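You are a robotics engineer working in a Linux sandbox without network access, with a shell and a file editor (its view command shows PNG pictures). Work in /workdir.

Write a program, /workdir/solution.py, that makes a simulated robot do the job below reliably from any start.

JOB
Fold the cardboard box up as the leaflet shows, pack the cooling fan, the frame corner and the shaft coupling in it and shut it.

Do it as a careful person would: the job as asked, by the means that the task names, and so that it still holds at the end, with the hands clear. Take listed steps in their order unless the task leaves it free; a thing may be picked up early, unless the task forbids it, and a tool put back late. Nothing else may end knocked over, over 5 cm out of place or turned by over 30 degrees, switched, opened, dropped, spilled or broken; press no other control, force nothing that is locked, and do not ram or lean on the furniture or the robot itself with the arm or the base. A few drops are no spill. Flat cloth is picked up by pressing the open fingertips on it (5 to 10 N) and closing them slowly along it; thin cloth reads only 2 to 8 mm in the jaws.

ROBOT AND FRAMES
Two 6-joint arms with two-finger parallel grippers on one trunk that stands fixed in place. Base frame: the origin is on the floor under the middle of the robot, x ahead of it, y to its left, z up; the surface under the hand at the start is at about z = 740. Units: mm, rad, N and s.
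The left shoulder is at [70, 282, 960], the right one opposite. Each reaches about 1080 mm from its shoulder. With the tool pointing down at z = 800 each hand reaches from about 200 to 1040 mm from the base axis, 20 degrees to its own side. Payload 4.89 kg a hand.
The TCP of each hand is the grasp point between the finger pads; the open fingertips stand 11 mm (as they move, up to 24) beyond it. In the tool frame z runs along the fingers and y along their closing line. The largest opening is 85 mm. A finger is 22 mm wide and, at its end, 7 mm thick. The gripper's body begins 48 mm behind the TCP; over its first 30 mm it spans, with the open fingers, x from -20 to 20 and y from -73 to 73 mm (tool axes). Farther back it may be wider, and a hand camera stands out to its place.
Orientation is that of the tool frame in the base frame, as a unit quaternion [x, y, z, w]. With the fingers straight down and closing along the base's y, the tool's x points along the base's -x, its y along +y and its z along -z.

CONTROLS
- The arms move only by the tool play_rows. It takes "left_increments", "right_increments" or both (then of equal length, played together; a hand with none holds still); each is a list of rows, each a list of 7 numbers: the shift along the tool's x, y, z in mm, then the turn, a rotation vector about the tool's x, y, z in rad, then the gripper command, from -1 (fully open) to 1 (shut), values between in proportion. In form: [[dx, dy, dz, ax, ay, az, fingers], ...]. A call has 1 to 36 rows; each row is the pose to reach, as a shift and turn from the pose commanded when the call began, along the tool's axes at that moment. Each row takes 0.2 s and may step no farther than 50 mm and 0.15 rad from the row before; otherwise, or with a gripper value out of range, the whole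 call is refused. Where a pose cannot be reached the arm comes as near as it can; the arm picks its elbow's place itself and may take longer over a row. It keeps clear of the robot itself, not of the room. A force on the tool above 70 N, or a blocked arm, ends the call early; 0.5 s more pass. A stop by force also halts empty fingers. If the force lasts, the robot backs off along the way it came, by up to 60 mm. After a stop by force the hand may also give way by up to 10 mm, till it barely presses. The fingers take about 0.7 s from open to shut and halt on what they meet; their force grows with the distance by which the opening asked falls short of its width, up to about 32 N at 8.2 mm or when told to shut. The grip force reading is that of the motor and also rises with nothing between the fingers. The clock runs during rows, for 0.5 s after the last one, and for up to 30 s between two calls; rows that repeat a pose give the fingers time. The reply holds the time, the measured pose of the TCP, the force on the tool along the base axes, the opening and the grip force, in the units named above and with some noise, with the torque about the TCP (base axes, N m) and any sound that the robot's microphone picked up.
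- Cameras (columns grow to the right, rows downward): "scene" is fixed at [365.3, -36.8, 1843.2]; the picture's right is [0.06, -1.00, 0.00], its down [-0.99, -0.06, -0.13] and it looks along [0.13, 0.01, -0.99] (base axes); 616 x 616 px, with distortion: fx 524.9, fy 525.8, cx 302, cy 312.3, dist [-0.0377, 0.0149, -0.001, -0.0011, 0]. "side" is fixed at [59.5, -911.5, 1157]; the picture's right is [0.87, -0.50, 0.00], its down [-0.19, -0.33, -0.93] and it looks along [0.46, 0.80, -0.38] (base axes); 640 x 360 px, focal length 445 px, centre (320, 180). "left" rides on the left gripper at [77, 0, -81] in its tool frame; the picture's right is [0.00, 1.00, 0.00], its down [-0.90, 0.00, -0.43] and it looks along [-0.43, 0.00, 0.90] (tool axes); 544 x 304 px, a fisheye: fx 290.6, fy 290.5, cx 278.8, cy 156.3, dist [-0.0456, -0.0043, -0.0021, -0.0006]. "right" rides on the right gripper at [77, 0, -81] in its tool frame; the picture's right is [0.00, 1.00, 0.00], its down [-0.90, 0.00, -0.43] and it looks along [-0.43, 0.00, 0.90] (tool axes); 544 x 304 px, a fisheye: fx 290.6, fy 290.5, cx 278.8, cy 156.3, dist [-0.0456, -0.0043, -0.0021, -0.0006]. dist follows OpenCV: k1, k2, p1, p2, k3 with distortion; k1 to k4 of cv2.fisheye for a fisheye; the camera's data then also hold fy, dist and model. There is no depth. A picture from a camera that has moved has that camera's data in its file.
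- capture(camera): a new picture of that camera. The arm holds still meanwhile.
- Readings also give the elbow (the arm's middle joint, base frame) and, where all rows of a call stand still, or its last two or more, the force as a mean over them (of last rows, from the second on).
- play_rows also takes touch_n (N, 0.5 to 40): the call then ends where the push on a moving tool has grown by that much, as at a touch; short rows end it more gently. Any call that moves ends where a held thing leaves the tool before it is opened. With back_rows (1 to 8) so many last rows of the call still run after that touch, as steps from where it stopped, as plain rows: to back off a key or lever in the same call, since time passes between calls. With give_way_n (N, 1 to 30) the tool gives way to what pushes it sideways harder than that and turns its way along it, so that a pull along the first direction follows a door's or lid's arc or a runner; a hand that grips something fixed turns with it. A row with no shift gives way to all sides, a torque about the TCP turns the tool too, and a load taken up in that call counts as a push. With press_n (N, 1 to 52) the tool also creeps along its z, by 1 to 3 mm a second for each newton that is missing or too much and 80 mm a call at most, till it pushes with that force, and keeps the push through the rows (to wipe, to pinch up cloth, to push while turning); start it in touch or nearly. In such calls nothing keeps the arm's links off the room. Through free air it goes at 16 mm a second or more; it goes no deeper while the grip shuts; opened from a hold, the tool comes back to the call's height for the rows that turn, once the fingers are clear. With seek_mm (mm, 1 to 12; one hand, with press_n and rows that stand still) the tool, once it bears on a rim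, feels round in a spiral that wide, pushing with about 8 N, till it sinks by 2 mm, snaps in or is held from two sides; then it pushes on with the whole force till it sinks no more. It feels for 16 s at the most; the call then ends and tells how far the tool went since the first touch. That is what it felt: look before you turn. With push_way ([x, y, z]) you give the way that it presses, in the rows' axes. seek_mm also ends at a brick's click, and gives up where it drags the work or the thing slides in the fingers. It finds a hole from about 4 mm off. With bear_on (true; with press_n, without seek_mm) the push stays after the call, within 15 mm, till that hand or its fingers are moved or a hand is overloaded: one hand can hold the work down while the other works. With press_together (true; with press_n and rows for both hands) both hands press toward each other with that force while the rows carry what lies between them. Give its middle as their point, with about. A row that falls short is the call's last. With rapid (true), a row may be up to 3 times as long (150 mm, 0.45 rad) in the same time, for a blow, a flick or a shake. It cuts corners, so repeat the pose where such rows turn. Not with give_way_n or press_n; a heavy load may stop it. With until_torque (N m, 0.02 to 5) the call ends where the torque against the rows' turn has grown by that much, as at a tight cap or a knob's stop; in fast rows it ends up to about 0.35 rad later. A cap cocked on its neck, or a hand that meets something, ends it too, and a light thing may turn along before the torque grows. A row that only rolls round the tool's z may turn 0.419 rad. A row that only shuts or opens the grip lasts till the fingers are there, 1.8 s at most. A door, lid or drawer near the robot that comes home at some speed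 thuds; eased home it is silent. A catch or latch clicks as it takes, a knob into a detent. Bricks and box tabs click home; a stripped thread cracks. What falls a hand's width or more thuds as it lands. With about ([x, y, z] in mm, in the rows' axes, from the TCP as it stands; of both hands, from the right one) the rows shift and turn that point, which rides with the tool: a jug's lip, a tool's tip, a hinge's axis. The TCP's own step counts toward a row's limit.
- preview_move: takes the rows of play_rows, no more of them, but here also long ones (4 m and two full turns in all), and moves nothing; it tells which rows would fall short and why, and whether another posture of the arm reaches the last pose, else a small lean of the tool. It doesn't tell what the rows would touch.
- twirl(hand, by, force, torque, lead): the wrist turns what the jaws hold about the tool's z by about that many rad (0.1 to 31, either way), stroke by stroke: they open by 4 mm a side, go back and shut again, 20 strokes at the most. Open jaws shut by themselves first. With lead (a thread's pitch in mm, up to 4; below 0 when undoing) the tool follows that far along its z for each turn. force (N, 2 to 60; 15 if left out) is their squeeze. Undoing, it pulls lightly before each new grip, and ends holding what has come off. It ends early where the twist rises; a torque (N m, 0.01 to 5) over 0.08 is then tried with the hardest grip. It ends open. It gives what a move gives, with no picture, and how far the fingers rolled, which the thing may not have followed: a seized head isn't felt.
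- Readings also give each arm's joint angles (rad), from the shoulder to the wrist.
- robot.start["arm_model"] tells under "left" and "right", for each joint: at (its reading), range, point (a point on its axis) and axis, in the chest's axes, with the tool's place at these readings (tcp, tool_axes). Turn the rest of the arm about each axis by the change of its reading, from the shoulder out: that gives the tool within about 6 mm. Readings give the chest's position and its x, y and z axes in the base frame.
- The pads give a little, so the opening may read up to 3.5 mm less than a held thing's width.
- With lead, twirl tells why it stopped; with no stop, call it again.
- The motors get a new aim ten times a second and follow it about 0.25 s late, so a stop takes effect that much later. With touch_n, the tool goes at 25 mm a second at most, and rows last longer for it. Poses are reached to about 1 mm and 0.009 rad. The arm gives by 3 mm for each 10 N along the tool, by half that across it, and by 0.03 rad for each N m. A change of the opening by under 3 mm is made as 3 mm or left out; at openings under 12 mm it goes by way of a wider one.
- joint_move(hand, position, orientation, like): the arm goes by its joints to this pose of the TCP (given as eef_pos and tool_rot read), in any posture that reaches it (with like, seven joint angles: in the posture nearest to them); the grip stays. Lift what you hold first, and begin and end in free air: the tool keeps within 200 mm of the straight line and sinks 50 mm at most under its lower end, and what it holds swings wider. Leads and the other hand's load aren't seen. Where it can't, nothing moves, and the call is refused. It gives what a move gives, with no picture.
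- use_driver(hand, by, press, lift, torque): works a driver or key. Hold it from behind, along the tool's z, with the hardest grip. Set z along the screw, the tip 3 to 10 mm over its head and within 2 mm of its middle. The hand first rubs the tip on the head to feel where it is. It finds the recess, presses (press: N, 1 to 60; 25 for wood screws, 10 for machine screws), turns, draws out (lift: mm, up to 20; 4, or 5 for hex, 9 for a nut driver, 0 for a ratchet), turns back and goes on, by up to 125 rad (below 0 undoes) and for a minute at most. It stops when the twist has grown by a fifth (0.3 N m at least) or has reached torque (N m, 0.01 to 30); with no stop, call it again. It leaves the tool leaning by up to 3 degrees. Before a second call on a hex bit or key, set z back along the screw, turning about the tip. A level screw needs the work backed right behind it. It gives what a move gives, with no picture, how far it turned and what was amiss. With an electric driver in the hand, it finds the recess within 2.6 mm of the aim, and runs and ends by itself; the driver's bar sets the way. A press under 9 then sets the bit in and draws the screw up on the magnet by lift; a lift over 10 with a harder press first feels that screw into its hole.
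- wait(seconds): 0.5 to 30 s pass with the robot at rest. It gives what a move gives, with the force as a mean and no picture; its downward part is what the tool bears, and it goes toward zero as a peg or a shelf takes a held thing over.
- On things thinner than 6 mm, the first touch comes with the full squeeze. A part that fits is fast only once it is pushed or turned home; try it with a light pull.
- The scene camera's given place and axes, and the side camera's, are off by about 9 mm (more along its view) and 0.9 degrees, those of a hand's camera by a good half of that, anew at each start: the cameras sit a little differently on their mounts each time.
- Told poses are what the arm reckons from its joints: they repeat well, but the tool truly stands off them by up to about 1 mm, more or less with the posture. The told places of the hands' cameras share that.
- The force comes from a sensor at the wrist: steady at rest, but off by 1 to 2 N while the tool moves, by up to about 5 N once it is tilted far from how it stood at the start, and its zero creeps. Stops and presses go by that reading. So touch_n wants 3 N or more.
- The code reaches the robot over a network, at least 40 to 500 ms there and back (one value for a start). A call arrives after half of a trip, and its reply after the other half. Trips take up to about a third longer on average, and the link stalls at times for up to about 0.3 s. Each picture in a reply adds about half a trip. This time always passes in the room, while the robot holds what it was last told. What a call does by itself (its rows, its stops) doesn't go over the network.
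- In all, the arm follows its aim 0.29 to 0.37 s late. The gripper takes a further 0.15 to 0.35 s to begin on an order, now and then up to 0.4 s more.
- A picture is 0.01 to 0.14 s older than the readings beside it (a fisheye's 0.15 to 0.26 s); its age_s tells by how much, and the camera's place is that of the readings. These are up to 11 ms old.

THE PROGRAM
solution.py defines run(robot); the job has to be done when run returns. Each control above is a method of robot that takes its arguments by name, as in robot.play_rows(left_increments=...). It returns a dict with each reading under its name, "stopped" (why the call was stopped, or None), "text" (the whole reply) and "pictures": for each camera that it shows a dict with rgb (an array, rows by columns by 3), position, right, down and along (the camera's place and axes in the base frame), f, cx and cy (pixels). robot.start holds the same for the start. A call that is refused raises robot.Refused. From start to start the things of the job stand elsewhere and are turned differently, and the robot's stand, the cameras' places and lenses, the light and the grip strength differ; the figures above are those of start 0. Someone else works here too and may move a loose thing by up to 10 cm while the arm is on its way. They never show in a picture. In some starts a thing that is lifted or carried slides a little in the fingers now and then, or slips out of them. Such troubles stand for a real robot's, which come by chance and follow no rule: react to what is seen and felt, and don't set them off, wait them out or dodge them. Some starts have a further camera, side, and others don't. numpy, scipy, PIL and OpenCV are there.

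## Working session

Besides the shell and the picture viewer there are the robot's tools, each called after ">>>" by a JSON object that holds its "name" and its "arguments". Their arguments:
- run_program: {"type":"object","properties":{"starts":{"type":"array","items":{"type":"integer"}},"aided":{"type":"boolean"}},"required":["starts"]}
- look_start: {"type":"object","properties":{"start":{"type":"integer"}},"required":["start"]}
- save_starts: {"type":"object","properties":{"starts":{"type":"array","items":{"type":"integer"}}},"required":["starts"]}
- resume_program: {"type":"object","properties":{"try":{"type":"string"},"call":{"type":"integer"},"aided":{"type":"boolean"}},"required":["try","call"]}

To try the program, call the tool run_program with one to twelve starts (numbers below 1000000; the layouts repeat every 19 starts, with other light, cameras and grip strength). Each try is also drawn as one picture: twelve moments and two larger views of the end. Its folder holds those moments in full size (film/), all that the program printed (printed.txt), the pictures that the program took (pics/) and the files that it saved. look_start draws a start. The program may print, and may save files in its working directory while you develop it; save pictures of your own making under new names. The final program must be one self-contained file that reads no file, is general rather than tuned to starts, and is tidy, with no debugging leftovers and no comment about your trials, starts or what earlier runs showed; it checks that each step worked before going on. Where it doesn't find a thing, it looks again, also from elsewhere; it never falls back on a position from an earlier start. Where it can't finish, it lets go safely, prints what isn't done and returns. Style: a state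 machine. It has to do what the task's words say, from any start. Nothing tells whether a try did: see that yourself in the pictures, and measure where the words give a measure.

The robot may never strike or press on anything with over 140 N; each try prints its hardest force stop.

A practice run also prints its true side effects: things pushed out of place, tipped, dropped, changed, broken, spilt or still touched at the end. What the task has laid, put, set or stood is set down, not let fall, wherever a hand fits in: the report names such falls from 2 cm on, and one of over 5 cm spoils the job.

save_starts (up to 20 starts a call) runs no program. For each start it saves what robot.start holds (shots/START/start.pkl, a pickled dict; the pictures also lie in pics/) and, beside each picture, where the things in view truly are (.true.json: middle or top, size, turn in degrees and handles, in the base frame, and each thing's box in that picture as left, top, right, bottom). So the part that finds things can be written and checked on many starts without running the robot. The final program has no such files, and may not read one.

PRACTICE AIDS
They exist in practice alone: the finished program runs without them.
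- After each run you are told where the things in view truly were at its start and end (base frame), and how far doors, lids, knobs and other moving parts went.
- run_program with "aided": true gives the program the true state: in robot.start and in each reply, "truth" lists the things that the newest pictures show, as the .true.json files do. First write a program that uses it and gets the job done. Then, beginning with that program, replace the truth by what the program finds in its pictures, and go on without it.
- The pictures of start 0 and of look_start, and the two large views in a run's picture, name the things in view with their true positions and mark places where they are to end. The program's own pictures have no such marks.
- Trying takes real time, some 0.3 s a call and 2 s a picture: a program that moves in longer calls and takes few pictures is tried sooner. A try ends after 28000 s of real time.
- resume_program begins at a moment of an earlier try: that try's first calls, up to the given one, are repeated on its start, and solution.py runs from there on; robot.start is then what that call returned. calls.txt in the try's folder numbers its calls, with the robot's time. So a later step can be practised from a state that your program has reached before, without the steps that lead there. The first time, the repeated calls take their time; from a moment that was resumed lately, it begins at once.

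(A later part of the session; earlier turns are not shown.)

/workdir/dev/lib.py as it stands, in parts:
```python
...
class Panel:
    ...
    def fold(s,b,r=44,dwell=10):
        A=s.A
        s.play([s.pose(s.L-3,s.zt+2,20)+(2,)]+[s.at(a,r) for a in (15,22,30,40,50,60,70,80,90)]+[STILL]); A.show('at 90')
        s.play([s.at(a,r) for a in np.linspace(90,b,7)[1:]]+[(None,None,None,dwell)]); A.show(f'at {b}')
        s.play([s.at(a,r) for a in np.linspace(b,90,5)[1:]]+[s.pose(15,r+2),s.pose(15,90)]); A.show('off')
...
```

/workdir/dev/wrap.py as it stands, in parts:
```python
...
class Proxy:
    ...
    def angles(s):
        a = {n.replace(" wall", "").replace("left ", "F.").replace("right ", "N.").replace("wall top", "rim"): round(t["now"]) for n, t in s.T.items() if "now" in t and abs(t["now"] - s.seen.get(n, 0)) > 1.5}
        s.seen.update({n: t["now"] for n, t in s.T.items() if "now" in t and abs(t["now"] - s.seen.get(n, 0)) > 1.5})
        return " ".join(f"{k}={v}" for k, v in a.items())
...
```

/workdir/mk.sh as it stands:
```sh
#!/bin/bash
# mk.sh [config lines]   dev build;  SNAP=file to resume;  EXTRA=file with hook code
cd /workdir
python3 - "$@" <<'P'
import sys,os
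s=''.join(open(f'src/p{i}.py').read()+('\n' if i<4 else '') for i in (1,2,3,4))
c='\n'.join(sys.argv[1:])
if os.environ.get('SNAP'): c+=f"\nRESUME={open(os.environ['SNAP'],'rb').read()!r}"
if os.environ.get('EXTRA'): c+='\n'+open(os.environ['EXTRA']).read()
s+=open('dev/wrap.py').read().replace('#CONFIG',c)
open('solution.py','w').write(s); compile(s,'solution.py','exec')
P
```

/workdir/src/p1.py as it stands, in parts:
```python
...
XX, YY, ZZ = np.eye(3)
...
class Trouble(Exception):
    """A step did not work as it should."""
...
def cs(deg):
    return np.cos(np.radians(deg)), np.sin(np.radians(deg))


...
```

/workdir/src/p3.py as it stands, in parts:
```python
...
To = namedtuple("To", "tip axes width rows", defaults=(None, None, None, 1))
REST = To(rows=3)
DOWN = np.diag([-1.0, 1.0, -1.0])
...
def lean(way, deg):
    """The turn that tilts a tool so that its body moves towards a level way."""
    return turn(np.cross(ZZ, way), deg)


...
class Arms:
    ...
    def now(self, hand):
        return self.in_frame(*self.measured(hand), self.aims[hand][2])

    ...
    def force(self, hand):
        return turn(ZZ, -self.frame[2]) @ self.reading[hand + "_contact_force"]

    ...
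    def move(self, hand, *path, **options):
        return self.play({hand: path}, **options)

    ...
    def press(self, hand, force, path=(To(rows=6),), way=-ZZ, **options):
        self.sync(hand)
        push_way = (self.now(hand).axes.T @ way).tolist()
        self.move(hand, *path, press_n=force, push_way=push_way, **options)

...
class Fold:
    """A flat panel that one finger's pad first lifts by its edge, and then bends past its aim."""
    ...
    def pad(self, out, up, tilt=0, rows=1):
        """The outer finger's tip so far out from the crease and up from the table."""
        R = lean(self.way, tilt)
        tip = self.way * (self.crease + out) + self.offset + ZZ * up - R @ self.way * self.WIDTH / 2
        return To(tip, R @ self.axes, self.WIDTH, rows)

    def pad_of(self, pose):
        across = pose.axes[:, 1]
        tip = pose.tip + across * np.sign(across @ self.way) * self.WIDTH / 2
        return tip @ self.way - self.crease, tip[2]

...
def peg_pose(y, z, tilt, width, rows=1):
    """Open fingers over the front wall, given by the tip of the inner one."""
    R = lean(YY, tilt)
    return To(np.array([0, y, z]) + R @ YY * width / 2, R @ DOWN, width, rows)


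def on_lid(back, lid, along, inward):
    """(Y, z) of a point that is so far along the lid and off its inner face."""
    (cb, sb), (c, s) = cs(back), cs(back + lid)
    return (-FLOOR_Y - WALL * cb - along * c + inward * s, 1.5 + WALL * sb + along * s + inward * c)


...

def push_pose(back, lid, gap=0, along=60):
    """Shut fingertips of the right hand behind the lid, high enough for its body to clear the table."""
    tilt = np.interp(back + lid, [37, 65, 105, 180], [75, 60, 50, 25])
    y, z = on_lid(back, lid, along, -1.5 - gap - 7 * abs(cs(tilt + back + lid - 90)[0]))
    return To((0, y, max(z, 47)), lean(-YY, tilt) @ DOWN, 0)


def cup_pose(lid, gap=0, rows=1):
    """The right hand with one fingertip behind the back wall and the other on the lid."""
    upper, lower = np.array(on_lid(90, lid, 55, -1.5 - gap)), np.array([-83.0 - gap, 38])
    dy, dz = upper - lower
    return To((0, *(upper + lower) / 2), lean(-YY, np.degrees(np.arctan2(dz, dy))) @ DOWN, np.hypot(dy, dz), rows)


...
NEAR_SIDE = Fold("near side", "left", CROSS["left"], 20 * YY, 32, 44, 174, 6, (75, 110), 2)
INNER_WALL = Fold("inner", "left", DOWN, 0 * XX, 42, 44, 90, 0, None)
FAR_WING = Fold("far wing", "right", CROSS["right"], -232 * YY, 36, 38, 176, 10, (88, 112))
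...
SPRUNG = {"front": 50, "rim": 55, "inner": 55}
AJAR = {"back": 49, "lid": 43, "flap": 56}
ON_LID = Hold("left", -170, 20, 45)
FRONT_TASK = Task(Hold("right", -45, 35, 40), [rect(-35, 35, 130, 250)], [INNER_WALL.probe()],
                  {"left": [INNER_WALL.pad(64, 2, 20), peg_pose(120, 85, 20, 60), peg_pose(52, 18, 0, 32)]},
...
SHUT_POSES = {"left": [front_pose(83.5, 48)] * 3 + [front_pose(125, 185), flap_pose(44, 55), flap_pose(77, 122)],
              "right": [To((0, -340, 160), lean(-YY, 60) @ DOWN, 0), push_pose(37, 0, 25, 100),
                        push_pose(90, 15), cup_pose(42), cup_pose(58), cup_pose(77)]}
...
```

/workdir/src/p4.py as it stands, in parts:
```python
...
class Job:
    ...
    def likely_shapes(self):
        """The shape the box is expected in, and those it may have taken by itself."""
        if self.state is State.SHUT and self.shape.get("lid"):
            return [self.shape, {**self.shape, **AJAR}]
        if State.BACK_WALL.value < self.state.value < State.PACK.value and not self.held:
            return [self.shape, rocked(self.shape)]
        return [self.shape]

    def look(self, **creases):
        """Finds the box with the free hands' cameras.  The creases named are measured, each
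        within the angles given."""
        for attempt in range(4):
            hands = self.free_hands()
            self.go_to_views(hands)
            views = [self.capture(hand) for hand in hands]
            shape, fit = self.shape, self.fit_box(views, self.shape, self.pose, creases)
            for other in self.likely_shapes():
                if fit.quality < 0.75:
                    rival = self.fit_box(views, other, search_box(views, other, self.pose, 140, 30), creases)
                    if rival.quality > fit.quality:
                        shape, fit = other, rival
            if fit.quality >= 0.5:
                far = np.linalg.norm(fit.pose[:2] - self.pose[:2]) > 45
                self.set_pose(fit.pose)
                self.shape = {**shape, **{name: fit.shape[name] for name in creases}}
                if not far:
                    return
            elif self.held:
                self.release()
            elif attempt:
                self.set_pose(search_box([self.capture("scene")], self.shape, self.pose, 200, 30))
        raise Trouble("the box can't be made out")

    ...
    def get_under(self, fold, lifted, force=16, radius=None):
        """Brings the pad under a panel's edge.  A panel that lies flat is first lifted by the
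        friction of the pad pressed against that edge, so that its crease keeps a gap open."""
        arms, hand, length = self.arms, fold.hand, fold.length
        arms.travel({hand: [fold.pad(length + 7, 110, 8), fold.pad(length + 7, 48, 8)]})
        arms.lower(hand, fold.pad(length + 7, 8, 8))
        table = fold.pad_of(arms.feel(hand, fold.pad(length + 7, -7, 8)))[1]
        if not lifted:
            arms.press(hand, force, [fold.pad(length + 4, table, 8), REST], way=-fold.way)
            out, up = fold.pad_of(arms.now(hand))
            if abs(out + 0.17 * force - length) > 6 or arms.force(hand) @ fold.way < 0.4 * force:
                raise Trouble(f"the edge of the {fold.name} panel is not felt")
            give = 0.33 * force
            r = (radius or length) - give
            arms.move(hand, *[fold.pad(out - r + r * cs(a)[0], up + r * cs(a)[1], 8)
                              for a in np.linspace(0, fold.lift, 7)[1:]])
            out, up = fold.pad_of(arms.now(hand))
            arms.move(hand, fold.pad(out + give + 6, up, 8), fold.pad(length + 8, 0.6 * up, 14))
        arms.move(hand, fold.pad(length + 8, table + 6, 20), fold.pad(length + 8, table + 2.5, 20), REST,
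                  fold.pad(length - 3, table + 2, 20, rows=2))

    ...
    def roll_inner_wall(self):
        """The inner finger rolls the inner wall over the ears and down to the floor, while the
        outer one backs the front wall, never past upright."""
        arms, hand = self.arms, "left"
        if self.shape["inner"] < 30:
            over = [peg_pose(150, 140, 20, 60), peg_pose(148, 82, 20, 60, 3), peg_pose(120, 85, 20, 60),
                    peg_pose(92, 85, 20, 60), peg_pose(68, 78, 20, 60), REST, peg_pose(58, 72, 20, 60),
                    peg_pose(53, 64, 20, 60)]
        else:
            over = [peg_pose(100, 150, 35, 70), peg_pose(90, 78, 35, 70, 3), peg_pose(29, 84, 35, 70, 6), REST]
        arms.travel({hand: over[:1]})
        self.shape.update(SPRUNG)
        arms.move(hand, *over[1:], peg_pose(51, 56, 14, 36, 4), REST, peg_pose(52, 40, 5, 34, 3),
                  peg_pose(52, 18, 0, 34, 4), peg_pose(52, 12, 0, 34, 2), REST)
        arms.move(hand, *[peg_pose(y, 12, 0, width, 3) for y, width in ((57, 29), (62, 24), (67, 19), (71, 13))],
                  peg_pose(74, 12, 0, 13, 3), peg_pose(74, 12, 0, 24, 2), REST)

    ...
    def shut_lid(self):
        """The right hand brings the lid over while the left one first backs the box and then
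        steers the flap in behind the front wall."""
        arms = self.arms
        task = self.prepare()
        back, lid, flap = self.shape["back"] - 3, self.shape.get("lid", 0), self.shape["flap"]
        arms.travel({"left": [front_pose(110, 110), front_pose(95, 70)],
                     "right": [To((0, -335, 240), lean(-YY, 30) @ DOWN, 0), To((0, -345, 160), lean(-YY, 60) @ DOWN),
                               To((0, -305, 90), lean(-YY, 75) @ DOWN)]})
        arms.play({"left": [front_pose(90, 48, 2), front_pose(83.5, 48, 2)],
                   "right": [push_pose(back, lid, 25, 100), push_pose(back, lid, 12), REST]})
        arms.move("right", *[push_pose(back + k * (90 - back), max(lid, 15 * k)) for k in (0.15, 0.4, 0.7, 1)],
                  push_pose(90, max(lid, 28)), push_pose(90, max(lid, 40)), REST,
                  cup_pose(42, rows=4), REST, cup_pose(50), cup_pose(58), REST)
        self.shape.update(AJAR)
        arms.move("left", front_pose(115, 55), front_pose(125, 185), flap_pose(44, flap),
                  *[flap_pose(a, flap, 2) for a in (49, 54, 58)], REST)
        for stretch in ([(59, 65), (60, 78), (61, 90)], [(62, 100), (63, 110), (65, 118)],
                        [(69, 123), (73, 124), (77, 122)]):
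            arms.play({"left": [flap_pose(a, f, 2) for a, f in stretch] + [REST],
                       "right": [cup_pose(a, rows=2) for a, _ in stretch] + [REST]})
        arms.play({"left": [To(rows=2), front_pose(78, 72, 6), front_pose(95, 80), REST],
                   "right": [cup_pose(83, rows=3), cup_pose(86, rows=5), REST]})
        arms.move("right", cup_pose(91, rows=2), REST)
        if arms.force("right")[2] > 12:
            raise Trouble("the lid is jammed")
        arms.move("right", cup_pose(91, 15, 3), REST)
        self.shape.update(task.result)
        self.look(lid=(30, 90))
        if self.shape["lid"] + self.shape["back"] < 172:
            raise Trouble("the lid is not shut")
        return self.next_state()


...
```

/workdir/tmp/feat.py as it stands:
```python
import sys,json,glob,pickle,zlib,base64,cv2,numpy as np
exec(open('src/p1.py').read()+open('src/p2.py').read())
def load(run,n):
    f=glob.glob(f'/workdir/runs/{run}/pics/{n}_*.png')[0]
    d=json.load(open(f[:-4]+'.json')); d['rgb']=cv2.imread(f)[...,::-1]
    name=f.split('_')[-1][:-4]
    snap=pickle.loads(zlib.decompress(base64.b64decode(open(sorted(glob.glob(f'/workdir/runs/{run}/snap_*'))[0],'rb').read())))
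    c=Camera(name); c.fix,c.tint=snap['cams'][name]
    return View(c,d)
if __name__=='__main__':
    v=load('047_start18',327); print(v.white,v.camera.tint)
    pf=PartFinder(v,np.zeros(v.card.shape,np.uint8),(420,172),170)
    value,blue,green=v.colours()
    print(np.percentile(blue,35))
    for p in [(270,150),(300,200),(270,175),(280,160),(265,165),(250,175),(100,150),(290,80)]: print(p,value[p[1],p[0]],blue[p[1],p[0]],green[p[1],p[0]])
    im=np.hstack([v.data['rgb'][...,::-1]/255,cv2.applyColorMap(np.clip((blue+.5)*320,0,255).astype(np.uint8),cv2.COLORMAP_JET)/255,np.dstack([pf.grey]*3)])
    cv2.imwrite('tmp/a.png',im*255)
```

```bash
cd /workdir && for f in runs/04[78]_start*/log.txt; do grep -m1 -A12 "^== FRONT_WALL" $f | grep "    #.* L " | sed -n '4,7p' | sed 's/ *#[0-9]* [0-9]*s L//; s/w[0-9]* //; s/[FN]\.[a-z ]*=[0-9]*//g' | tr -s ' ' | tr '\n' '|' | cut -c1-230; echo " ${f:5:11}"; done | grep '\['
```

```text
 [ 0.9 180.7 2.8] F[ 1. 12. 0.7] | [ 0.4 165.7 44. ] F[1.4 9.9 3.1] front=3 rim=24 inner=16 | [ -0.4 188.1 29.3] F[ 0.4 0.1 -0.1] front=0 rim=6 inner=1 | [ -0.4 179.8 8.4] F[1.2 7.1 1.1] |
 [ 0.6 179.3 2.7] F[ 0.7 10.5 2.8] | [ 0.1 163.8 44.1] F[1. 9.1 2.2] front=2 rim=24 inner=17 | [ 0.8 188.1 28.3] F[0.2 0.2 0. ] front=0 rim=6 inner=3 | [ 0.6 177.9 7.2] F[0.9 2.8 0.6] |
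 [ 0.7 179.8 2.8] F[ 1.9 11.6 1.8] | [ 0.6 163.9 43.5] F[0.8 9.4 4.2] front=2 rim=24 inner=18 | [ 0.2 188.1 27.4] F[-0.2 0.2 1.6] rim=6 inner=3 | [ 0.6 177.8 7.2] F[-0.7 1. 1.9] |
 [ 0.3 179.1 2.7] F[ 1.3 10.6 1. ] | [ 0.1 163.4 43.9] F[-1. 9. 4.4] inner=17 rim=24 front=2 | [ -0.3 188.1 28.9] F[-0. -0.5 1.8] inner=3 rim=6 front=0 | [ -0.2 177.7 7.5] F[-0.4 0.3 1.8] |
 [ 0.2 178.6 3.2] F[ 0. 12.2 1.8] | [ 0.3 162. 44.4] F[2.6 7.9 5.1] inner=20 rim=24 | [ -0.6 186.7 29.6] F[ 1. -0.8 2.6] inner=5 rim=6 | [ 0.3 176.8 7.6] F[ 1. -1.1 3.2] |
 [ -0.1 177.7 2.4] F[-1.4 11.2 2.5] | [ 0. 162.8 43.9] F[-0.9 9.7 2.8] front=3 rim=24 inner=16 | [ 0.4 188.8 28.6] F[-0.8 0.4 0. ] front=0 rim=6 inner=1 | [ 0.1 177.9 7.5] F[-0.4 1.1 -0.4] |
 [ 0.2 181.2 3.3] F[-0.4 8.8 3.2] | [ 0.3 165.9 45.4] F[-0.5 9.1 3.8] front=3 rim=24 inner=16 | [ -0.7 189. 29.4] F[-0.9 -0.2 0.7] front=0 rim=6 inner=2 | [ -0.3 180.3 8.6] F[-3.2 5.9 1.5] |
 [ 0.6 180.1 2.8] F[ 0.4 13.9 1.6] | [ 0.7 163.2 44.5] F[1.4 8.3 3.4] rim=26 inner=19 | [ -1.3 186.7 29.6] F[ 1.1 -0.1 0.1] rim=7 inner=4 | [ 0.1 178. 8.6] F[1. 3.2 0.5] |
 [ 0.5 178.6 2.4] F[ 0.1 7.8 -0.2] | [ 0.2 164.1 43.5] F[1.5 9.5 2.6] front=4 rim=22 inner=15 | [ -0.1 189.3 27.6] F[-0.3 0.1 0.5] front=0 rim=5 inner=0 | [ 0.3 178.2 6.8] F[-0.6 0.5 0. ] |
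 [ 0.6 179.2 2.8] F[-2.4 10.9 1.3] | [ 0.2 162.6 44.3] F[1.1 8.2 2.5] rim=25 inner=18 | [ -0. 188.1 28.4] F[-2.3 -0.3 0.7] rim=7 inner=4 | [ 0.2 177.2 7.5] F[-1.9 0.1 0.1] |
 [ 0.9 178.7 1.9] F[-0.9 11. 0. ] | [ 1. 162.8 44. ] F[3. 9.2 2.3] front=2 rim=24 inner=18 | [ 0.2 188.2 27.9] F[-0.4 0.2 -0.1] front=0 rim=6 inner=3 | [ 0.3 177.7 6.5] F[-0.9 3.3 -0.9] |
 [ 1. 178.9 2.8] F[ 1.1 10.4 1.6] | [ 0.8 163.6 43.7] F[3.3 9.2 3. ] front=2 rim=23 inner=17 | [ -0.2 188.9 28. ] F[ 1.4 -0.8 0.1] front=0 rim=5 inner=3 | [ -0.5 178. 7.7] F[ 1.8 -0.5 -0.1] |
 [ 0.9 181.1 2.3] F[0.9 8.2 0.6] | [ 0.8 167.6 44.2] F[ 2.9 10.7 2.5] front=6 rim=18 inner=15 | [ 0.3 189.6 27.8] F[ 0.6 0.3 -0.5] front=0 rim=3 inner=-1 | [ 0. 181.5 7.1] F[ 0.5 7.1 -0.1] |
 [ -0.2 179. 3. ] F[-0.7 11.1 -0.9] | [ 0.1 163.4 44.5] F[0.1 9.1 2.6] front=3 rim=24 inner=16 | [ -0.2 187.8 29.4] F[ 0.3 -0. -0.8] front=0 rim=6 inner=1 | [ -0. 178.1 8.4] F[ 0.5 3. -1.2] |
 [ 0.5 178.5 2.6] F[-0.5 7.8 0.1] | [ 0.4 163.6 44.6] F[-0.5 8.9 1.9] front=4 rim=23 inner=16 | [ -0.1 188.4 29.6] F[-0.8 0.1 -0.6] front=0 rim=5 inner=1 | [ -0.1 178.9 8.3] F[-1. 2. -1.3] |
 [ 0.9 179.3 3.2] F[ 0.1 15.7 -0.4] | [ 0.6 162.4 45.1] F[1.9 7.7 2.8] inner=20 rim=26 | [ -0.1 186.6 27.9] F[ 0.1 -0.9 -1. ] inner=5 rim=8 | [ -0.1 176.5 7. ] F[0.5 2.1 0. ] |
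 [ 0. 178.2 2.4] F[0.9 6.3 2.6] | [ -0.1 164.4 43.2] F[-0.3 9.7 3.6] front=4 rim=20 inner=15 | [ -0. 190. 29.2] F[-0.3 -0.3 1.2] front=0 rim=4 inner=0 | [ -0.5 179.7 7.6] F[-0.3 0.6 1.1] |
 [ 0.4 180.1 2.7] F[-0.2 11.5 2.5] | [ 0.3 164.9 44.2] F[-1. 9.4 3.8] front=2 rim=25 inner=15 | [ 0.2 188.6 29.3] F[-0.5 0.3 0.8] front=0 rim=7 inner=0 | [ 0.1 179.3 7.4] F[-0.9 6.6 1.1] |
 [ 0.3 179.2 2.9] F[-1.5 9.4 2.3] | [ 0.3 164.4 43.8] F[-1.6 9.8 4.1] inner=16 rim=22 front=3 | [ -0. 188.4 28.7] F[-0.9 0.1 2. ] inner=1 rim=5 front=0 | [ 0.4 178.6 7.8] F[0.3 4. 1.9] |
 [ -0.2 178.4 3.3] F[ 1.4 11.3 1.5] | [ 0. 161.8 45. ] F[-0.2 7. 4.6] inner=17 rim=26 | [ 0.2 187.6 28.6] F[ 0.6 -0.9 2.2] inner=2 rim=7 | [ 0.3 176.7 7.7] F[ 0.8 -0.6 3.1] |
 [ 0.2 179.7 3.5] F[-0.9 14.6 3.3] | [ 0.1 163.5 44.5] F[-0.3 8.8 3.9] rim=25 inner=19 | [ 0. 188.3 28.7] F[-1.3 -0.2 0.8] rim=7 inner=4 | [ -0.5 177.9 8.4] F[-1.1 1.9 1. ] |
 [ 0.9 179.6 2.8] F[ 1.3 13.7 0.8] | [ 0.5 162.9 44.9] F[2.5 7.9 3. ] rim=27 inner=17 | [ 0.7 186.8 28.9] F[ 0.9 -0. 0.1] rim=8 inner=3 | [ 0.8 176.9 7.6] F[1.6 2.2 0.4] |
 [ 0.9 179.2 1.9] F[0.3 8.7 0.4] | [ 0.8 165.2 43.4] F[1.9 9.5 2.7] front=5 rim=20 inner=15 | [ -0.4 189.4 29. ] F[ 0.2 0. -0.1] front=0 rim=4 inner=0 | [ 0.2 179.8 7.6] F[ 1.7 3.1 -0.5] |
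```

```bash
cd /workdir && sed -n '/^== SHUT/,$p' runs/048_start1/log.txt | cut -c1-200 | grep -v "fit l+r.*q0.[89]" | head -40
```

```text
== SHUT #262 648s pics 48 
    #264 651s L [-40.2  89.6 235.4] F[0.8 0.2 0.6] w85    
  #266 651s fit l+r q0.78 [82. 75.] [ 570.1 -233.8   -0.6] moved [ 0.8  0.3 -0.2] err [ 1.1  1.2 -0.6]   0.2s
    #267 656s L [  0.5 105.3  64.7] F[ 1.6 -1.6  1.3] w60 R [  -0.9 -304.2   90.9] F[-0.9  2.6  0.8] w0    
    #268 659s L [  2.5 106.9  45. ] F[ 1.1 38.8  7.9] w62 R [   1.1 -213.9   49.1] F[ -0.8 -41.4   2.6] w0  lid=-90  
    #269 660s R [   0.3 -174.8   67.1] F[-0.8  1.7  1.3] w0 stopped in row 2 (left hand): the held thing left the tool F.back ear=88 lid=-27 back=64  
    #270 665s R [  0.2 -59.4  62.9] F[-0.1 -0.5  1.7] w68  F.back ear=90 lid=56 back=90 N.back ear=90  
    #271 670s L [  0.1  76.9 126.9] F[ 1.7 -1.2  2. ] w59  lid=58  
    #272 672s L [ -0.4  73.2 109.5] F[1.6 1.2 3.1] w59 R [  0.  -59.1  61.8] F[-1.5 -1.9 -0.5] w69  lid=68 lid flap=72 back=85  
    #273 675s L [ 0.1 68.4 96.7] F[1.6 4.1 4. ] w59 R [  0.4 -59.2  59.7] F[-1.2 -4.3 -2. ] w67  lid=71 lid flap=102  
    #274 677s L [-0.7 74.  66.3] F[1.8 3.3 2.4] w59 R [  0.2 -57.2  54.4] F[-1.  -4.4 -0.2] w65  lid=81 lid flap=105 back=87  
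    #275 680s L [-0.2 84.5 66.1] F[ 1.7 -1.4  0.9] w59 R [ -0.  -54.2  51.8] F[-0.9  0.3  0.1] w60 stopped in row 8 (right hand): the held thing left the tool lid=86 lid flap=92  
    #276 682s L [  0.2 104.5  74.8] F[ 0.9 -1.6  1. ] w59 R [  0.4 -55.1  50.8] F[-1.4  1.1  3. ] w60    
    #277 683s R [  0.5 -55.3  48.5] F[-0.9  0.8  1.4] w60  lid=91 lid flap=88  
    #278 685s R [  0.4 -62.4  55.3] F[-0.5  0.8  0.1] w80    
    #279 689s L [-40.5  90.2 279.9] F[0.7 0.5 0.2] w85 R [ -40.3 -255.4  279.6] F[-0.2  0.7 -0.2] w85    
  #281 689s fit l+r q0.55 [77. 37.] [ 570.6 -239.4   -0.6] moved [ 0.5 -5.6  0. ] err [ 2.6 -7.4 -0.6] {'front': 80, 'back': 92, 'lid': 27}  0.2s
  #281 689s fit l+r q0.52 [78. 33.] [ 572.3 -239.6   -0.6] moved [10.2 -9.8  0. ] err [ 4.3 -7.6 -0.6] {'far side': 94, 'front': 80, 'back': 93}  0.2s
  #281 689s fit l+r q0.34 [43. 29.] [ 571.3 -203.4   -0.6] moved [ 13.3  14.4 -12. ] err [ 3.3 28.6 -0.6] {'back': 29}  0.3s
SHUT: the lid is not shut
    #282 693s L [-40.7  95.9 329.8] F[0.5 0.  0.6] w85 R [ -41.1 -249.7  329.9] F[-0.9  0.5 -0.6] w85    
    #283 695s L [-39.6  89.9 279.4] F[0.5 0.5 1.4] w85 R [ -39.7 -254.7  279.8] F[-1.1  0.2  0.2] w85    
  #285 695s fit l+r q0.59 [79. 40.] [ 571.6 -239.6   -0.7] moved [ 1.1 -0.2 -0.1] err [ 3.6 -7.6 -0.7] {'far side': 93, 'front': 79, 'back': 93}  0.3s
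  #285 695s fit l+r q0.55 [77. 36.] [ 570.6 -239.4   -0.9] moved [ 8.  -8.  -0.3] err [ 2.6 -7.4 -0.9] {'front': 79, 'back': 93}  0.3s
  #285 695s fit l+r q0.53 [41. 65.] [ 574.1 -226.    -0.8] moved [ 15.5  -6.6 -12.2] err [ 6.1  6.  -0.8] {'far side': 96, 'front': 93}  0.3s
== SHUT #285 695s pics 54 
  #288 695s fit l+r q0.62 [81. 42.] [ 572.7 -239.6   -0.7] moved [ 1.1 -0.   0. ] err [ 4.7 -7.6 -0.7] {'far side': 94, 'front': 79, 'back': 93}  0.2s
  #288 695s fit l+r q0.57 [80. 36.] [ 571.7 -239.5   -0.8] moved [ 8.  -7.9 -0.1] err [ 3.7 -7.5 -0.8] {'far side': 94, 'front': 79, 'back': 93}  0.2s
  #288 695s fit l+r q0.53 [40. 66.] [ 574.1 -226.    -0.7] moved [ 14.4  -6.4 -12.1] err [ 6.1  6.  -0.7] {'far side': 96, 'front': 93}  0.2s
    #289 702s L [ -0.8 106.3  64.8] F[ 1.6 -1.3  1.4] w60 R [  -0.6 -305.6   89.6] F[-1.   2.8  1.4] w0    
    #290 706s L [ 0.2 92.8 43. ] F[ 1.6 -1.2  1. ] w60 R [  1.4 -77.5 118. ] F[-1.3  1.8  1.2] w0    
    #291 711s R [  1.4 -60.7  64.4] F[ 0.  -1.6  3.6] w72  lid=88 lid flap=92 back=90  
    #292 715s L [  0.1  69.8 116.9] F[ 1.6 -1.3  1.3] w60  lid=91 lid flap=88 back=88  
    #293 717s L [  0.4  72.8 109.9] F[ 1.5 -1.1  1.1] w60 R [  1.  -58.5  62.1] F[-0.2  1.   0.3] w69    
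    #294 720s L [-0.1 66.8 96.7] F[ 1.7 -0.8  1.1] w60 R [  0.8 -57.3  59.6] F[-1.5  1.5  0.1] w66    
    #295 723s L [-0.3 72.  67.2] F[ 1.4 -1.5  1.9] w60 R [  0.8 -55.   54.5] F[-1.2  1.1  0.6] w63    
    #296 726s L [  0.1 104.1  75.3] F[ 1.4 -1.8  1. ] w60 R [  1.1 -54.8  51.1] F[-1.2  0.3  0.5] w63    
    #297 728s R [  1.1 -54.6  48.5] F[-0.8  1.2  0.5] w60    
    #298 730s R [  1.2 -61.4  55.2] F[-1.1  0.8  0.7] w80    
    #299 734s L [-39.5  90.  279.7] F[0.3 0.  0.6] w85 R [ -40.6 -255.4  279.5] F[-0.4  0.6 -0.3] w85    
```

```bash
cd /workdir && ls runs/048_start1/pics | grep png | sort -n | tail -16 | tr '\n' ' '; cat > tmp/ov.py <<'E'
import sys; sys.path.insert(0,'tmp')
from feat import *
run=sys.argv[1]; ims=[]
for n in sys.argv[2:]:
    v=load(run,n); ims.append(np.hstack([v.data['rgb'][...,::-1],np.dstack([(v.whiteness+1)*127]*3)]))
cv2.imwrite('tmp/a.png',np.vstack(ims).astype(np.uint8))
E
python3 tmp/ov.py 048_start1 $(ls runs/048_start1/pics | grep png | sort -n | tail -2 | cut -d_ -f1)
```

```text
309_left.png 310_right.png 325_left.png 326_right.png 329_left.png 330_right.png 332_left.png 333_right.png 346_left.png 347_right.png 350_left.png 351_right.png 353_left.png 354_right.png 367_left.png 368_right.png 
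```

View /workdir/tmp/a.png

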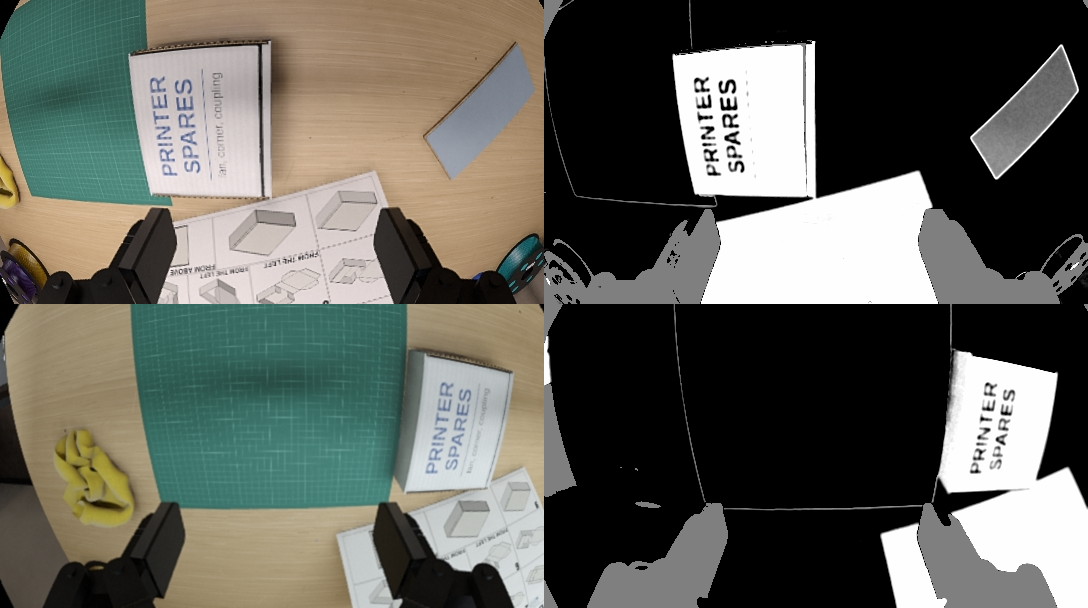

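```bash
cd /workdir && c() { sed 's/ *#//; s/stopped in row [0-9]* ([a-z]* hand)://' | tr -s ' ' | cut -c1-170; }; grep -B3 -m1 "^NEAR_SIDE:" runs/048_start16/log.txt | c; echo; sed -n '/^== INNER_WALL/,/^== BACK_WALL/p' runs/048_start13/log.txt | head -19| c; echo; sed -n '/^== INNER_WALL/,/^== BACK_WALL/p' runs/048_start4/log.txt | head -22 | grep -v "77\.\| 76\." | c; echo; grep -B7 -A6 -m1 "^PACK:" runs/048_start13/log.txt | c; echo; for f in runs/048_start*/log.txt; do grep -m1 -A5 "^== SHUT" $f | tail -1 | c | cut -c1-130; done
```

```text
38 77s L [-143.1 20.6 10.2] F[-0.2 0.1 0.6] w30 
39 79s L [-142.6 20. 2.8] F[0. 0.3 0.5] w30 touch 
40 80s L [-130. 20.3 4.9] F[-4.4 1.1 7.5] w31 
NEAR_SIDE: the edge of the near side panel is not felt

== INNER_WALL115 306s pics 21 
117 308s L [ -0.2 177.8 129.6] F[-0.3 0.1 -1.4] w60 
118 315s L [ 0.1 65.8 20. ] F[-2.2 -6.9 13.4] w43 F.side=91 N.side=91 front=90 rim=98 inner=61 N.front ear=90 F.front ear=90 
119 332s L [ 0.3 67.5 22.6] F[-0.7 -0.9 2.2] w41 the held thing left the tool inner=64 
120 334s L [ 0.4 68.1 23.8] F[-1.1 -3.3 4.9] w40 the held thing left the tool 
121 336s L [ 0.1 69.3 27. ] F[ -0.4 -10.1 11. ] w36 the held thing left the tool 
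122 338s L [ 0.5 73.7 27.1] F[ -2.5 -15.9 14.3] w43 the held thing left the tool 
123 339s L [ 0.5 81.5 24. ] F[ -0.2 -25.1 19.1] w63 
124 342s L [ 0.3 81.3 16. ] F[ 3.9 -19.5 9.8] w72 
125 346s L [ 0.4 76.7 5.9] F[ 1. -16. 5.] w70 
126 349s L [ 0.3 75.8 23.6] F[ 1.1 -22. 14.9] w51 
127 352s L [ 0.3 74.2 2.4] F[ 2.1 -12.3 4.8] w66 rim=96 
128 355s L [ 0.1 77.2 23.6] F[ 2.1 -22. 14.9] w54 
129 359s L [ 0.2 75. 2.5] F[ 2.3 -12. 4.7] w67 
130 361s L [-0.2 82.9 96.4] F[-0.2 0.1 -0.9] w24 F.side=89 N.side=88 front=51 rim=57 inner=37 N.front ear=85 F.front ear=86 
131 364s L [-40. 119.7 235.2] F[-0. -0.1 -0.9] w85 
132 364s fit l q0.77 [77.] [ 531. -230. 0.6] moved [0.4 2.2 0.1] err [-1. 1. -0.4] 0.1s
INNER_WALL: the inner wall has sprung out again
133 367s L [-39.6 117.5 285.4] F[-0.2 0. -1.1] w85 

== INNER_WALL115 304s pics 21 
117 307s L [ -0.4 178.3 129.6] F[-1.8 -0.5 0.8] w60 
118 314s L [ 0.6 66.6 19.9] F[-2.9 -2.6 15.4] w43 F.side=90 F.front ear=90 front=90 rim=98 inner=60 N.side=90 N.front ear=90 
119 332s L [ 0.6 69.4 24.6] F[-0.9 -1.2 5.3] w38 the held thing left the tool inner=64 
120 334s L [ 0.8 74.1 32. ] F[-4.7 1.2 12.7] w25 the held thing left the tool 
121 336s L [ 1.8 78.4 21.5] F[ -0.5 -16.5 25. ] w29 rim=96 
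123 342s L [ 1.7 72.9 2.3] F[ -2.6 -15.8 31.7] w29 rim=94 inner=67 
124 346s L [ 1.5 75.4 3.2] F[ 3.4 -17.2 9.3] w28 rim=89 inner=74 
125 349s L [ 1.4 75.5 3.1] F[ 3.6 -14.1 11.9] w28 
126 352s L [ 0.7 90.4 4.1] F[ 3.4 -12.1 -6.9] w27 rim=70 inner=110 
127 356s L [ 0.3 91.2 3.7] F[ 1.2 -14.2 -3.5] w27 
128 358s L [ 0.2 82.5 101.8] F[-0.4 0.5 0. ] w24 
129 361s L [-39.6 119.2 235. ] F[-0.4 0.5 -0.2] w85 
130 361s fit l q0.86 [86.] [ 563. -250.3 0.3] moved [-1.1 3. 0.9] err [-2. -0.3 0.3] 0.1s

245 649s L [680.9 134. 154.5] F[-0.1 -0.5 -1.5] w85 
 sight cooling fan left 0.88 [725.3 125.4] 15 err [-1.7 -1.6] yaw -74.0
247 652s L [-0.2 0.6 60. ] F[ 0.4 -0.2 -1. ] w66 
248 654s L [ 0.3 0.3 16.2] F[ 0.3 -0.5 -0.8] w66 
249 656s L [0.4 0.3 8.1] F[ 0.6 -0.1 0. ] w66 touch 
250 658s L [-0. -0.1 10.4] F[ 0.2 -0.1 -1.6] w48 
251 660s L [-0.2 0.1 9.6] F[ 0.1 -0.2 -1.3] w0 
PACK: the cooling fan is not in the left hand
252 663s L [142.7 345.5 129.9] F[ 0.1 -0.2 -1.2] w0 R [ -37.9 -257.4 285.7] F[ 0.9 -0.2 -0.1] w85 
253 667s L [-40.6 90.5 234.6] F[ 0.1 -0.4 -1. ] w85 R [ -40.4 -255. 235.4] F[ 0.6 -0.3 0.6] w85 
255 667s fit l+r q0.80 [73. 85.] [ 579.8 -219.8 -0.3] moved [ 0.2 -0.4 0.1] err [-0.2 0.2 -0.3] 0.2s
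== PACK255 667s pics 47 
256 669s L [ 529.5 -220.1 170. ] F[ 0.2 0.3 -1.1] w85 
258 673s L [678.7 125.9 155.3] F[ 0.4 -0.3 -1.1] w85 

269 660s R [ 0.3 -174.8 67.1] F[-0.8 1.7 1.3] w0 the held thing left the tool F.back ear=88 lid=-27 back=64 
314 788s R [ -1.1 -60. 63.4] F[ 1.6 -1.2 1.4] w68 back=90 lid=54 F.back ear=90 N.back ear=90 
259 610s R [ 1. -60. 63.8] F[-3.3 -2.7 3.2] w69 back=90 F.back ear=90 lid=54 N.back ear=90 
260 673s R [ 0.4 -60.4 64. ] F[ 2.6 -2.9 2. ] w69 F.back ear=90 back=90 lid=54 N.back ear=90 
260 656s R [ -0. -59.4 64.2] F[-1.4 -1.6 1.4] w70 back=90 F.back ear=90 lid=54 N.back ear=90 
284 694s R [96.4 24.5 68.2] F[0.9 0. 0.6] w40 
257 642s R [ 0.6 -59.9 64. ] F[ 0.2 -2.7 -0.6] w69 F.back ear=90 lid=54 back=90 N.back ear=90 
292 748s R [ 0.8 -59.7 62. ] F[-0.8 -3.8 0.3] w69 F.back ear=90 back=90 lid=56 N.back ear=90 
273 764s L [ 0.7 93.8 42.8] F[1.1 1. 0.8] w60 R [ 0.2 -193.5 47.2] F[-1.7 -0.5 0.5] w0 back=35 
```

```bash
cd /workdir && for f in runs/04[78]_start*/log.txt; do e=$(grep -B1 -m1 "^== INNER_WALL" $f | grep -o "err \[[^]]*\]"); grep -m1 -A4 "^== INNER_WALL" $f | grep "    #.* L " | sed -n '2,3p' | sed 's/ *#[0-9]* [0-9]*s L//; s/[FN]\.[a-z ]*=[0-9]*//g; s/stopped in row//; s/(left hand): the held thing left the tool/LEFT/' | tr -s ' ' | tr '\n' '|' | cut -c1-170; echo " $e"; done | grep 'F\[' | sed 's/\[ /[/g'; grep -h -m1 -A3 "^== SHUT" runs/048_start{2,4,5,13}/log.txt | grep -c . >/dev/null; for f in runs/048_start{2,4,13,14,15,17,18}/log.txt; do sed -n '/^== SHUT/,$p' $f | grep -m1 "L .* R .* 4[0-9]\.[0-9]*\] F\[[^]]*\] w0" | tr -s ' ' | cut -d R -f2-; done
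```

```text
 [-0.7 68.1 13.3] F[1.2 -0.9 2.4] w34 front=90 rim=98 inner=53 | [-1.2 71.8 12.4] F[3.7 0.2 -0.2] w24 7 LEFT rim=92 inner=70 |
 [1. 68.5 11.9] F[-0.2 -1.3 3. ] w35 front=90 rim=97 inner=55 | [0.5 83.3 12.1] F[1.3 -9.1 -0.7] w26 rim=70 inner=105 |
 [0.2 68. 13.3] F[0.9 -1.9 3.5] w35 front=90 rim=98 inner=54 | [-0.4 80.9 13.2] F[1.4 -12.6 1.2] w26 rim=72 inner=101 |
 [-0.4 67.2 12.7] F[-0.3 -1.8 3.8] w35 inner=54 rim=98 front=90 | [-0.8 70. 12.4] F[2.8 -1.2 1.3] w24 7 LEFT inner=68 rim=94 |
 [0.3 68.7 11.1] F[0.2 -3.7 1.2] w35 inner=58 front=89 rim=97 | [0.1 82.2 11.6] F[1. -14.3 -0.4] w26 inner=103 rim=71 |
 [-0.4 67.7 13.1] F[-0.3 -2.1 3.4] w34 front=90 rim=98 inner=54 | [-0.6 81. 12.2] F[0.9 -14.6 -1.2] w27 rim=74 inner=98 |
 [-0.1 67.4 13. ] F[-1.6 -1.6 2. ] w34 front=90 rim=97 inner=53 | [-0.1 80.8 13.2] F[0.7 -13.9 -0.8] w27 rim=78 inner=91 |
 [-0.3 67.4 12.8] F[0.1 -1.4 3.7] w34 front=90 rim=98 inner=52 | [-0.6 81.9 11.9] F[0.8 -10.8 -0.2] w26 rim=74 inner=98 |
 [-0.4 68. 13.5] F[0.1 -1.8 3.3] w34 front=90 rim=98 inner=54 | [-0.3 70.7 12.4] F[2.1 -0.2 -0.2] w23 7 LEFT rim=90 inner=72 |
 [0.5 65.8 20.7] F[-3.8 -4.1 16.2] w40 front=90 rim=98 inner=61 | [0.7 69.1 26.5] F[-3.4 5.4 5.6] w32 10 LEFT inner=63 |
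 [0.6 67.7 13.3] F[0.6 -1.7 2.7] w34 front=90 rim=98 inner=54 | [-0.4 81.1 11.6] F[-0.8 -12. -2. ] w26 rim=72 inner=102 |
 [1.1 66.1 19.8] F[-2.2 -4.8 15.9] w42 front=90 rim=98 inner=61 | [0.9 67.9 23.9] F[-0.1 -1.1 3.9] w38 10 LEFT inner=63 |
 [0.1 65.8 20. ] F[-2.2 -6.9 13.4] w43 front=90 rim=98 inner=61 | [0.3 67.5 22.6] F[-0.7 -0.9 2.2] w41 10 LEFT inner=64 |
 [1. 67.3 14. ] F[-0.6 -1.9 2.6] w34 front=90 rim=98 inner=54 | [0.5 80. 14.1] F[0.6 -12.4 0. ] w26 rim=74 inner=97 |
 [0.6 68.2 12.7] F[0.4 -2.5 3.3] w34 inner=54 front=90 rim=98 | [-0.4 72.2 12.3] F[2.7 -3. -0.6] w22 7 LEFT inner=78 front=89 rim=87 |
 [0.6 68.6 11.9] F[-0.5 -2.8 1.1] w35 front=90 rim=98 inner=54 | [0.4 81.5 12.4] F[1.4 -14.9 0.1] w27 rim=75 inner=96 |
 [-0.2 67.8 12.7] F[0.4 -2.1 4.6] w35 inner=55 rim=98 front=90 | [-0.2 81.1 12. ] F[0.7 -14.8 -0.8] w26 inner=101 rim=72 |
 [-0.3 67.7 13.6] F[0.8 -2.7 4.4] w35 inner=55 front=90 rim=98 | [-0.6 80.8 13.3] F[0.6 -16. 0.4] w27 inner=99 rim=73 |
 [0.6 66.6 19.9] F[-2.9 -2.6 15.4] w43 front=90 rim=98 inner=60 | [0.6 69.4 24.6] F[-0.9 -1.2 5.3] w38 14 LEFT inner=64 |
 [0.6 68.2 13. ] F[0.5 -2. 3. ] w34 front=90 rim=98 inner=53 | [-0.1 81.2 11. ] F[1.1 -13.8 -1.7] w26 rim=74 inner=97 |
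 [ -0.1 -193.9 46.8] F[-0.4 0.3 -2.5] w0 back=35 
 [ 0.6 -194.4 46.4] F[-1.4 -1.6 -2.8] w0 back=34 
 [ -0.5 -193.8 47.1] F[0.1 2.1 0.3] w0 back=35 
 [ 0.5 -194.3 47.6] F[-3. -2.2 2.3] w0 back=35 
 [ 0.3 -193.6 48.1] F[ 1. -1. 1.8] w0 back=35 
 [ 0. -195. 47.5] F[-1.2 1.4 0.4] w0 back=34 
 [ -0.5 -193.5 47.1] F[ 0.6 -1.6 3.8] w0 back=35 
```

```bash
cd /workdir && python3 - <<'E'
def sub(f,a,b):
    s=open(f).read(); assert s.count(a)==1,(f,a,s.count(a)); open(f,'w').write(s.replace(a,b))
def between(f,a,b,new):
    s=open(f).read(); i=s.index(a); j=s.index(b,i); open(f,'w').write(s[:i]+new+s[j:])
between('src/p3.py','def push_pose(','def cup_pose(','''def push_pose(back, lid, gap=0):
    """Shut fingertips of the right hand behind the lid: near its edge while it lies low, so that
    the hand's body clears both it and the table."""
    tilt = np.interp(back + lid, [37, 65, 105, 180], [75, 60, 50, 25])
    along = np.interp(back + lid, [30, 50, 70], [122, 105, 60])
    y, z = on_lid(back, lid, along, -1.5 - gap - 7 * abs(cs(tilt + back + lid - 90)[0]))
    return To((0, y, max(z, 47)), lean(-YY, tilt) @ DOWN, 0)


''')
sub('src/p3.py','push_pose(37, 0, 25, 100)','push_pose(27, 0, 22)')
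sub('src/p3.py','INNER_WALL = Fold("inner", "left", DOWN, 0 * XX, 42,','INNER_WALL = Fold("inner", "left", DOWN, 0 * XX, 50,')
sub('src/p4.py','''                               To((0, -305, 90), lean(-YY, 75) @ DOWN)]})''','''                               To((0, -310, 70), lean(-YY, 75) @ DOWN)]})''')
sub('src/p4.py','''[push_pose(back, lid, 25, 100), push_pose(back, lid, 12), REST]''','''[push_pose(back, lid, 22), push_pose(back, lid, 10), REST]''')
sub('src/p4.py','''for k in (0.15, 0.4, 0.7, 1)],''','''for k in (0.1, 0.25, 0.4, 0.55, 0.75, 1)],''')
sub('src/p4.py','''        self.look(lid=(30, 90))
        if self.shape["lid"] + self.shape["back"] < 172:''','''        seen = self.look()
        if seen["lid"] + seen["back"] < 172:''')
sub('src/p4.py','''            return [self.shape, {**self.shape, **AJAR}]''','''            return [self.shape, {**self.shape, **AJAR}, {**self.shape, **HALF_SHUT}]''')
sub('src/p3.py','''AJAR = {"back": 49, "lid": 43, "flap": 56}
''','''AJAR = {"back": 49, "lid": 43, "flap": 56}
HALF_SHUT = {"back": 85, "lid": 78, "flap": 95}
''')
sub('src/p4.py','''        """Finds the box with the free hands' cameras.  The creases named are measured, each
        within the angles given."""''','''        """Finds the box with the free hands' cameras and gives its creases' angles.  The creases
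        named are searched for, each within the angles given."""''')
sub('src/p4.py','''                if not far:
                    return
''','''                if not far:
                    return fit.shape
''')
between('src/p4.py','''        if not lifted:
            arms.press(hand, force''','''        arms.move(hand, fold.pad(length + 8, table + 6, 20)''','''        if not lifted:
            arms.press(hand, force, [fold.pad(length + 4, table, 8), REST], way=-fold.way)
            (out, up), push = fold.pad_of(arms.now(hand)), arms.force(hand) @ fold.way
            beyond = out + 0.17 * push - length
            if beyond > 6 or (beyond > -6 and push < 0.4 * force):
                raise Trouble(f"the edge of the {fold.name} panel is not felt")
            if beyond > -6:
                out, r = out - 0.17 * (force - push), (radius or length) - 0.33 * force
                arms.move(hand, *[fold.pad(out - r + r * cs(a)[0], up + r * cs(a)[1], 8)
                                  for a in np.linspace(0, fold.lift, 8)[1:]])
                out, up = fold.pad_of(arms.now(hand))
            arms.move(hand, fold.pad(out + 0.33 * force + 6, up + 1, 8), fold.pad(length + 8, 2 + 0.6 * up, 14))
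''')
sub('src/p4.py','''                  peg_pose(52, 18, 0, 34, 4), peg_pose(52, 12, 0, 34, 2), REST)
        arms.move(hand, *[peg_pose(y, 12, 0, width, 3) for y, width in ((57, 29), (62, 24), (67, 19), (71, 13))],
                  peg_pose(74, 12, 0, 13, 3), peg_pose(74, 12, 0, 24, 2), REST)''','''                  peg_pose(52, 24, 0, 35, 3), REST)
        sweep = ((57, 20, 31), (62, 16, 26), (67, 12, 20), (71, 12, 13), (74, 12, 13))
        arms.move(hand, *[peg_pose(y, z, 0, width, 3) for y, z, width in sweep], peg_pose(74, 12, 0, 24, 2), REST)''')
E
SNAP=runs/048_start13/snap_102_FRONT_WALL.b64; ls runs/048_start13/snap*WALL* runs/048_start4/snap*WALL* runs/048_start12/snap*WALL* | tr '\n' ' '; SNAP=$(ls runs/048_start13/snap_*_FRONT_WALL.b64 | head -1) ./mk.sh "VERBOSE=2" "STOP='BACK_WALL'"
```

```text
runs/048_start12/snap_102_FRONT_WALL.b64 runs/048_start12/snap_120_FRONT_WALL.b64 runs/048_start12/snap_135_FRONT_WALL.b64 runs/048_start12/snap_150_FRONT_WALL.b64 runs/048_start12/snap_165_FRONT_WALL.b64 runs/048_start13/snap_102_FRONT_WALL.b64 runs/048_start13/snap_115_INNER_WALL.b64 runs/048_start13/snap_137_INNER_WALL.b64 runs/048_start13/snap_155_BACK_WALL.b64 runs/048_start4/snap_102_FRONT_WALL.b64 runs/048_start4/snap_115_INNER_WALL.b64 runs/048_start4/snap_147_INNER_WALL.b64 runs/048_start4/snap_165_BACK_WALL.b64 
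```

>>> {"name": "resume_program", "arguments": {"try": "048_start13", "call": 102, "aided": true}}

```text
start 13: the program ran to its end; ended at 420 s after 58 calls; force stops 0; side effects: spares is still touched; picture: runs/049_start13/film.png
truly, at the start (base frame, mm): cardboard box middle [512.0, -220.0, 741.0], turned -165.0 degrees; cooling fan middle [727.0, 127.0, 758.0], turned -74.0 degrees; cardboard box inside top [512.0, -222.0, 743.0], turned -165.0 degrees; frame corner middle [643.0, 112.0, 762.0], turned -88.0 degrees; shaft coupling middle [559.0, 97.0, 763.0], turned -80.0 degrees; cardboard box back wall middle [541.0, -326.0, 741.0], turned to -0.0 degrees (shut 90.0, open 0.0); cardboard box lid middle [568.0, -426.0, 741.0], turned to 0.0 degrees (shut 90.0, open 0.0); cardboard box left back ear middle [660.0, -291.0, 741.0], turned to 0.0 degrees (shut 90.0, open 0.0); cardboard box left lid wing middle [678.0, -400.0, 741.0], turned to 0.0 degrees (shut 90.0, open 0.0); cardboard box right back ear middle [421.0, -357.0, 741.0], turned to 0.0 degrees (shut 90.0, open 0.0); cardboard box left side middle [632.0, -188.0, 741.0], turned to 0.0 degrees (shut 90.0, open 0.0); cardboard box right lid wing middle [460.0, -459.0, 741.0], turned to 0.0 degrees (shut 90.0, open 0.0); cardboard box right side middle [392.0, -253.0, 741.0], turned to 0.0 degrees (shut 90.0, open 0.0); spares board middle [643.0, 112.0, 744.0], turned -80.0 degrees; cardboard box lid flap middle [594.0, -522.0, 741.0], turned to 0.0 degrees (shut 90.0, open 0.0); cardboard box front wall middle [483.0, -115.0, 741.0], turned to -0.0 degrees (shut 90.0, open 0.0)
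truly, at the end (base frame, mm): cardboard box middle [532.0, -230.0, 741.0], turned -179.0 degrees; cooling fan middle [727.0, 127.0, 758.0], turned -74.0 degrees; cardboard box inside top [533.0, -231.0, 743.0], turned -179.0 degrees; frame corner middle [643.0, 112.0, 762.0], turned -88.0 degrees; shaft coupling middle [559.0, 97.0, 763.0], turned -80.0 degrees; cardboard box back wall middle [535.0, -339.0, 742.0], turned to 0.3 degrees (shut 90.0, open 0.0); cardboard box right back ear middle [467.0, -312.0, 769.0], turned to 85.0 degrees (shut 90.0, open 0.0); cardboard box left back ear middle [602.0, -309.0, 769.0], turned to 84.6 degrees (shut 90.0, open 0.0); cardboard box right side middle [436.0, -232.0, 769.0], turned to 89.5 degrees (shut 90.0, open 0.0); cardboard box left side middle [629.0, -228.0, 769.0], turned to 89.6 degrees (shut 90.0, open 0.0); cardboard box inner wall middle [531.0, -155.0, 769.0], turned to 89.5 degrees (shut 90.0, open 0.0); cardboard box front wall middle [531.0, -148.0, 769.0], turned to 89.5 degrees (shut 90.0, open 0.0); cardboard box wall top middle [531.0, -151.0, 797.0], turned to 89.7 degrees (shut 90.0, open 0.0); cardboard box right front ear middle [464.0, -153.0, 769.0], turned to 89.6 degrees (shut 90.0, open 0.0); cardboard box left front ear middle [598.0, -150.0, 769.0], turned to 89.6 degrees (shut 90.0, open 0.0); cardboard box lid middle [537.0, -443.0, 742.0], turned to -0.3 degrees (shut 90.0, open 0.0)
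truly, parts that move: cardboard box back wall turns from 90 (shut) to 0 (open) degrees: -0 at the start, -0 to 1.3 on the way, 0.3 at the end; cardboard box lid turns from 90 (shut) to 0 (open) degrees: 0 at the start, -0.4 to 0 on the way, -0.3 at the end; cardboard box left back ear turns from 90 (shut) to 0 (open) degrees: 0 at the start, -60.2 to 156.1 on the way, 84.6 at the end; cardboard box left lid wing turns from 90 (shut) to 0 (open) degrees: 0 at the start, 0 to 0 on the way, 0 at the end; cardboard box right back ear turns from 90 (shut) to 0 (open) degrees: 0 at the start, -50.4 to 156.9 on the way, 85 at the end; cardboard box left side turns from 90 (shut) to 0 (open) degrees: 0 at the start, 0 to 153.7 on the way, 89.6 at the end; cardboard box right lid wing turns from 90 (shut) to 0 (open) degrees: 0 at the start, 0 to 0.1 on the way, 0.1 at the end; cardboard box right side turns from 90 (shut) to 0 (open) degrees: 0 at the start, 0 to 150.2 on the way, 89.5 at the end
```

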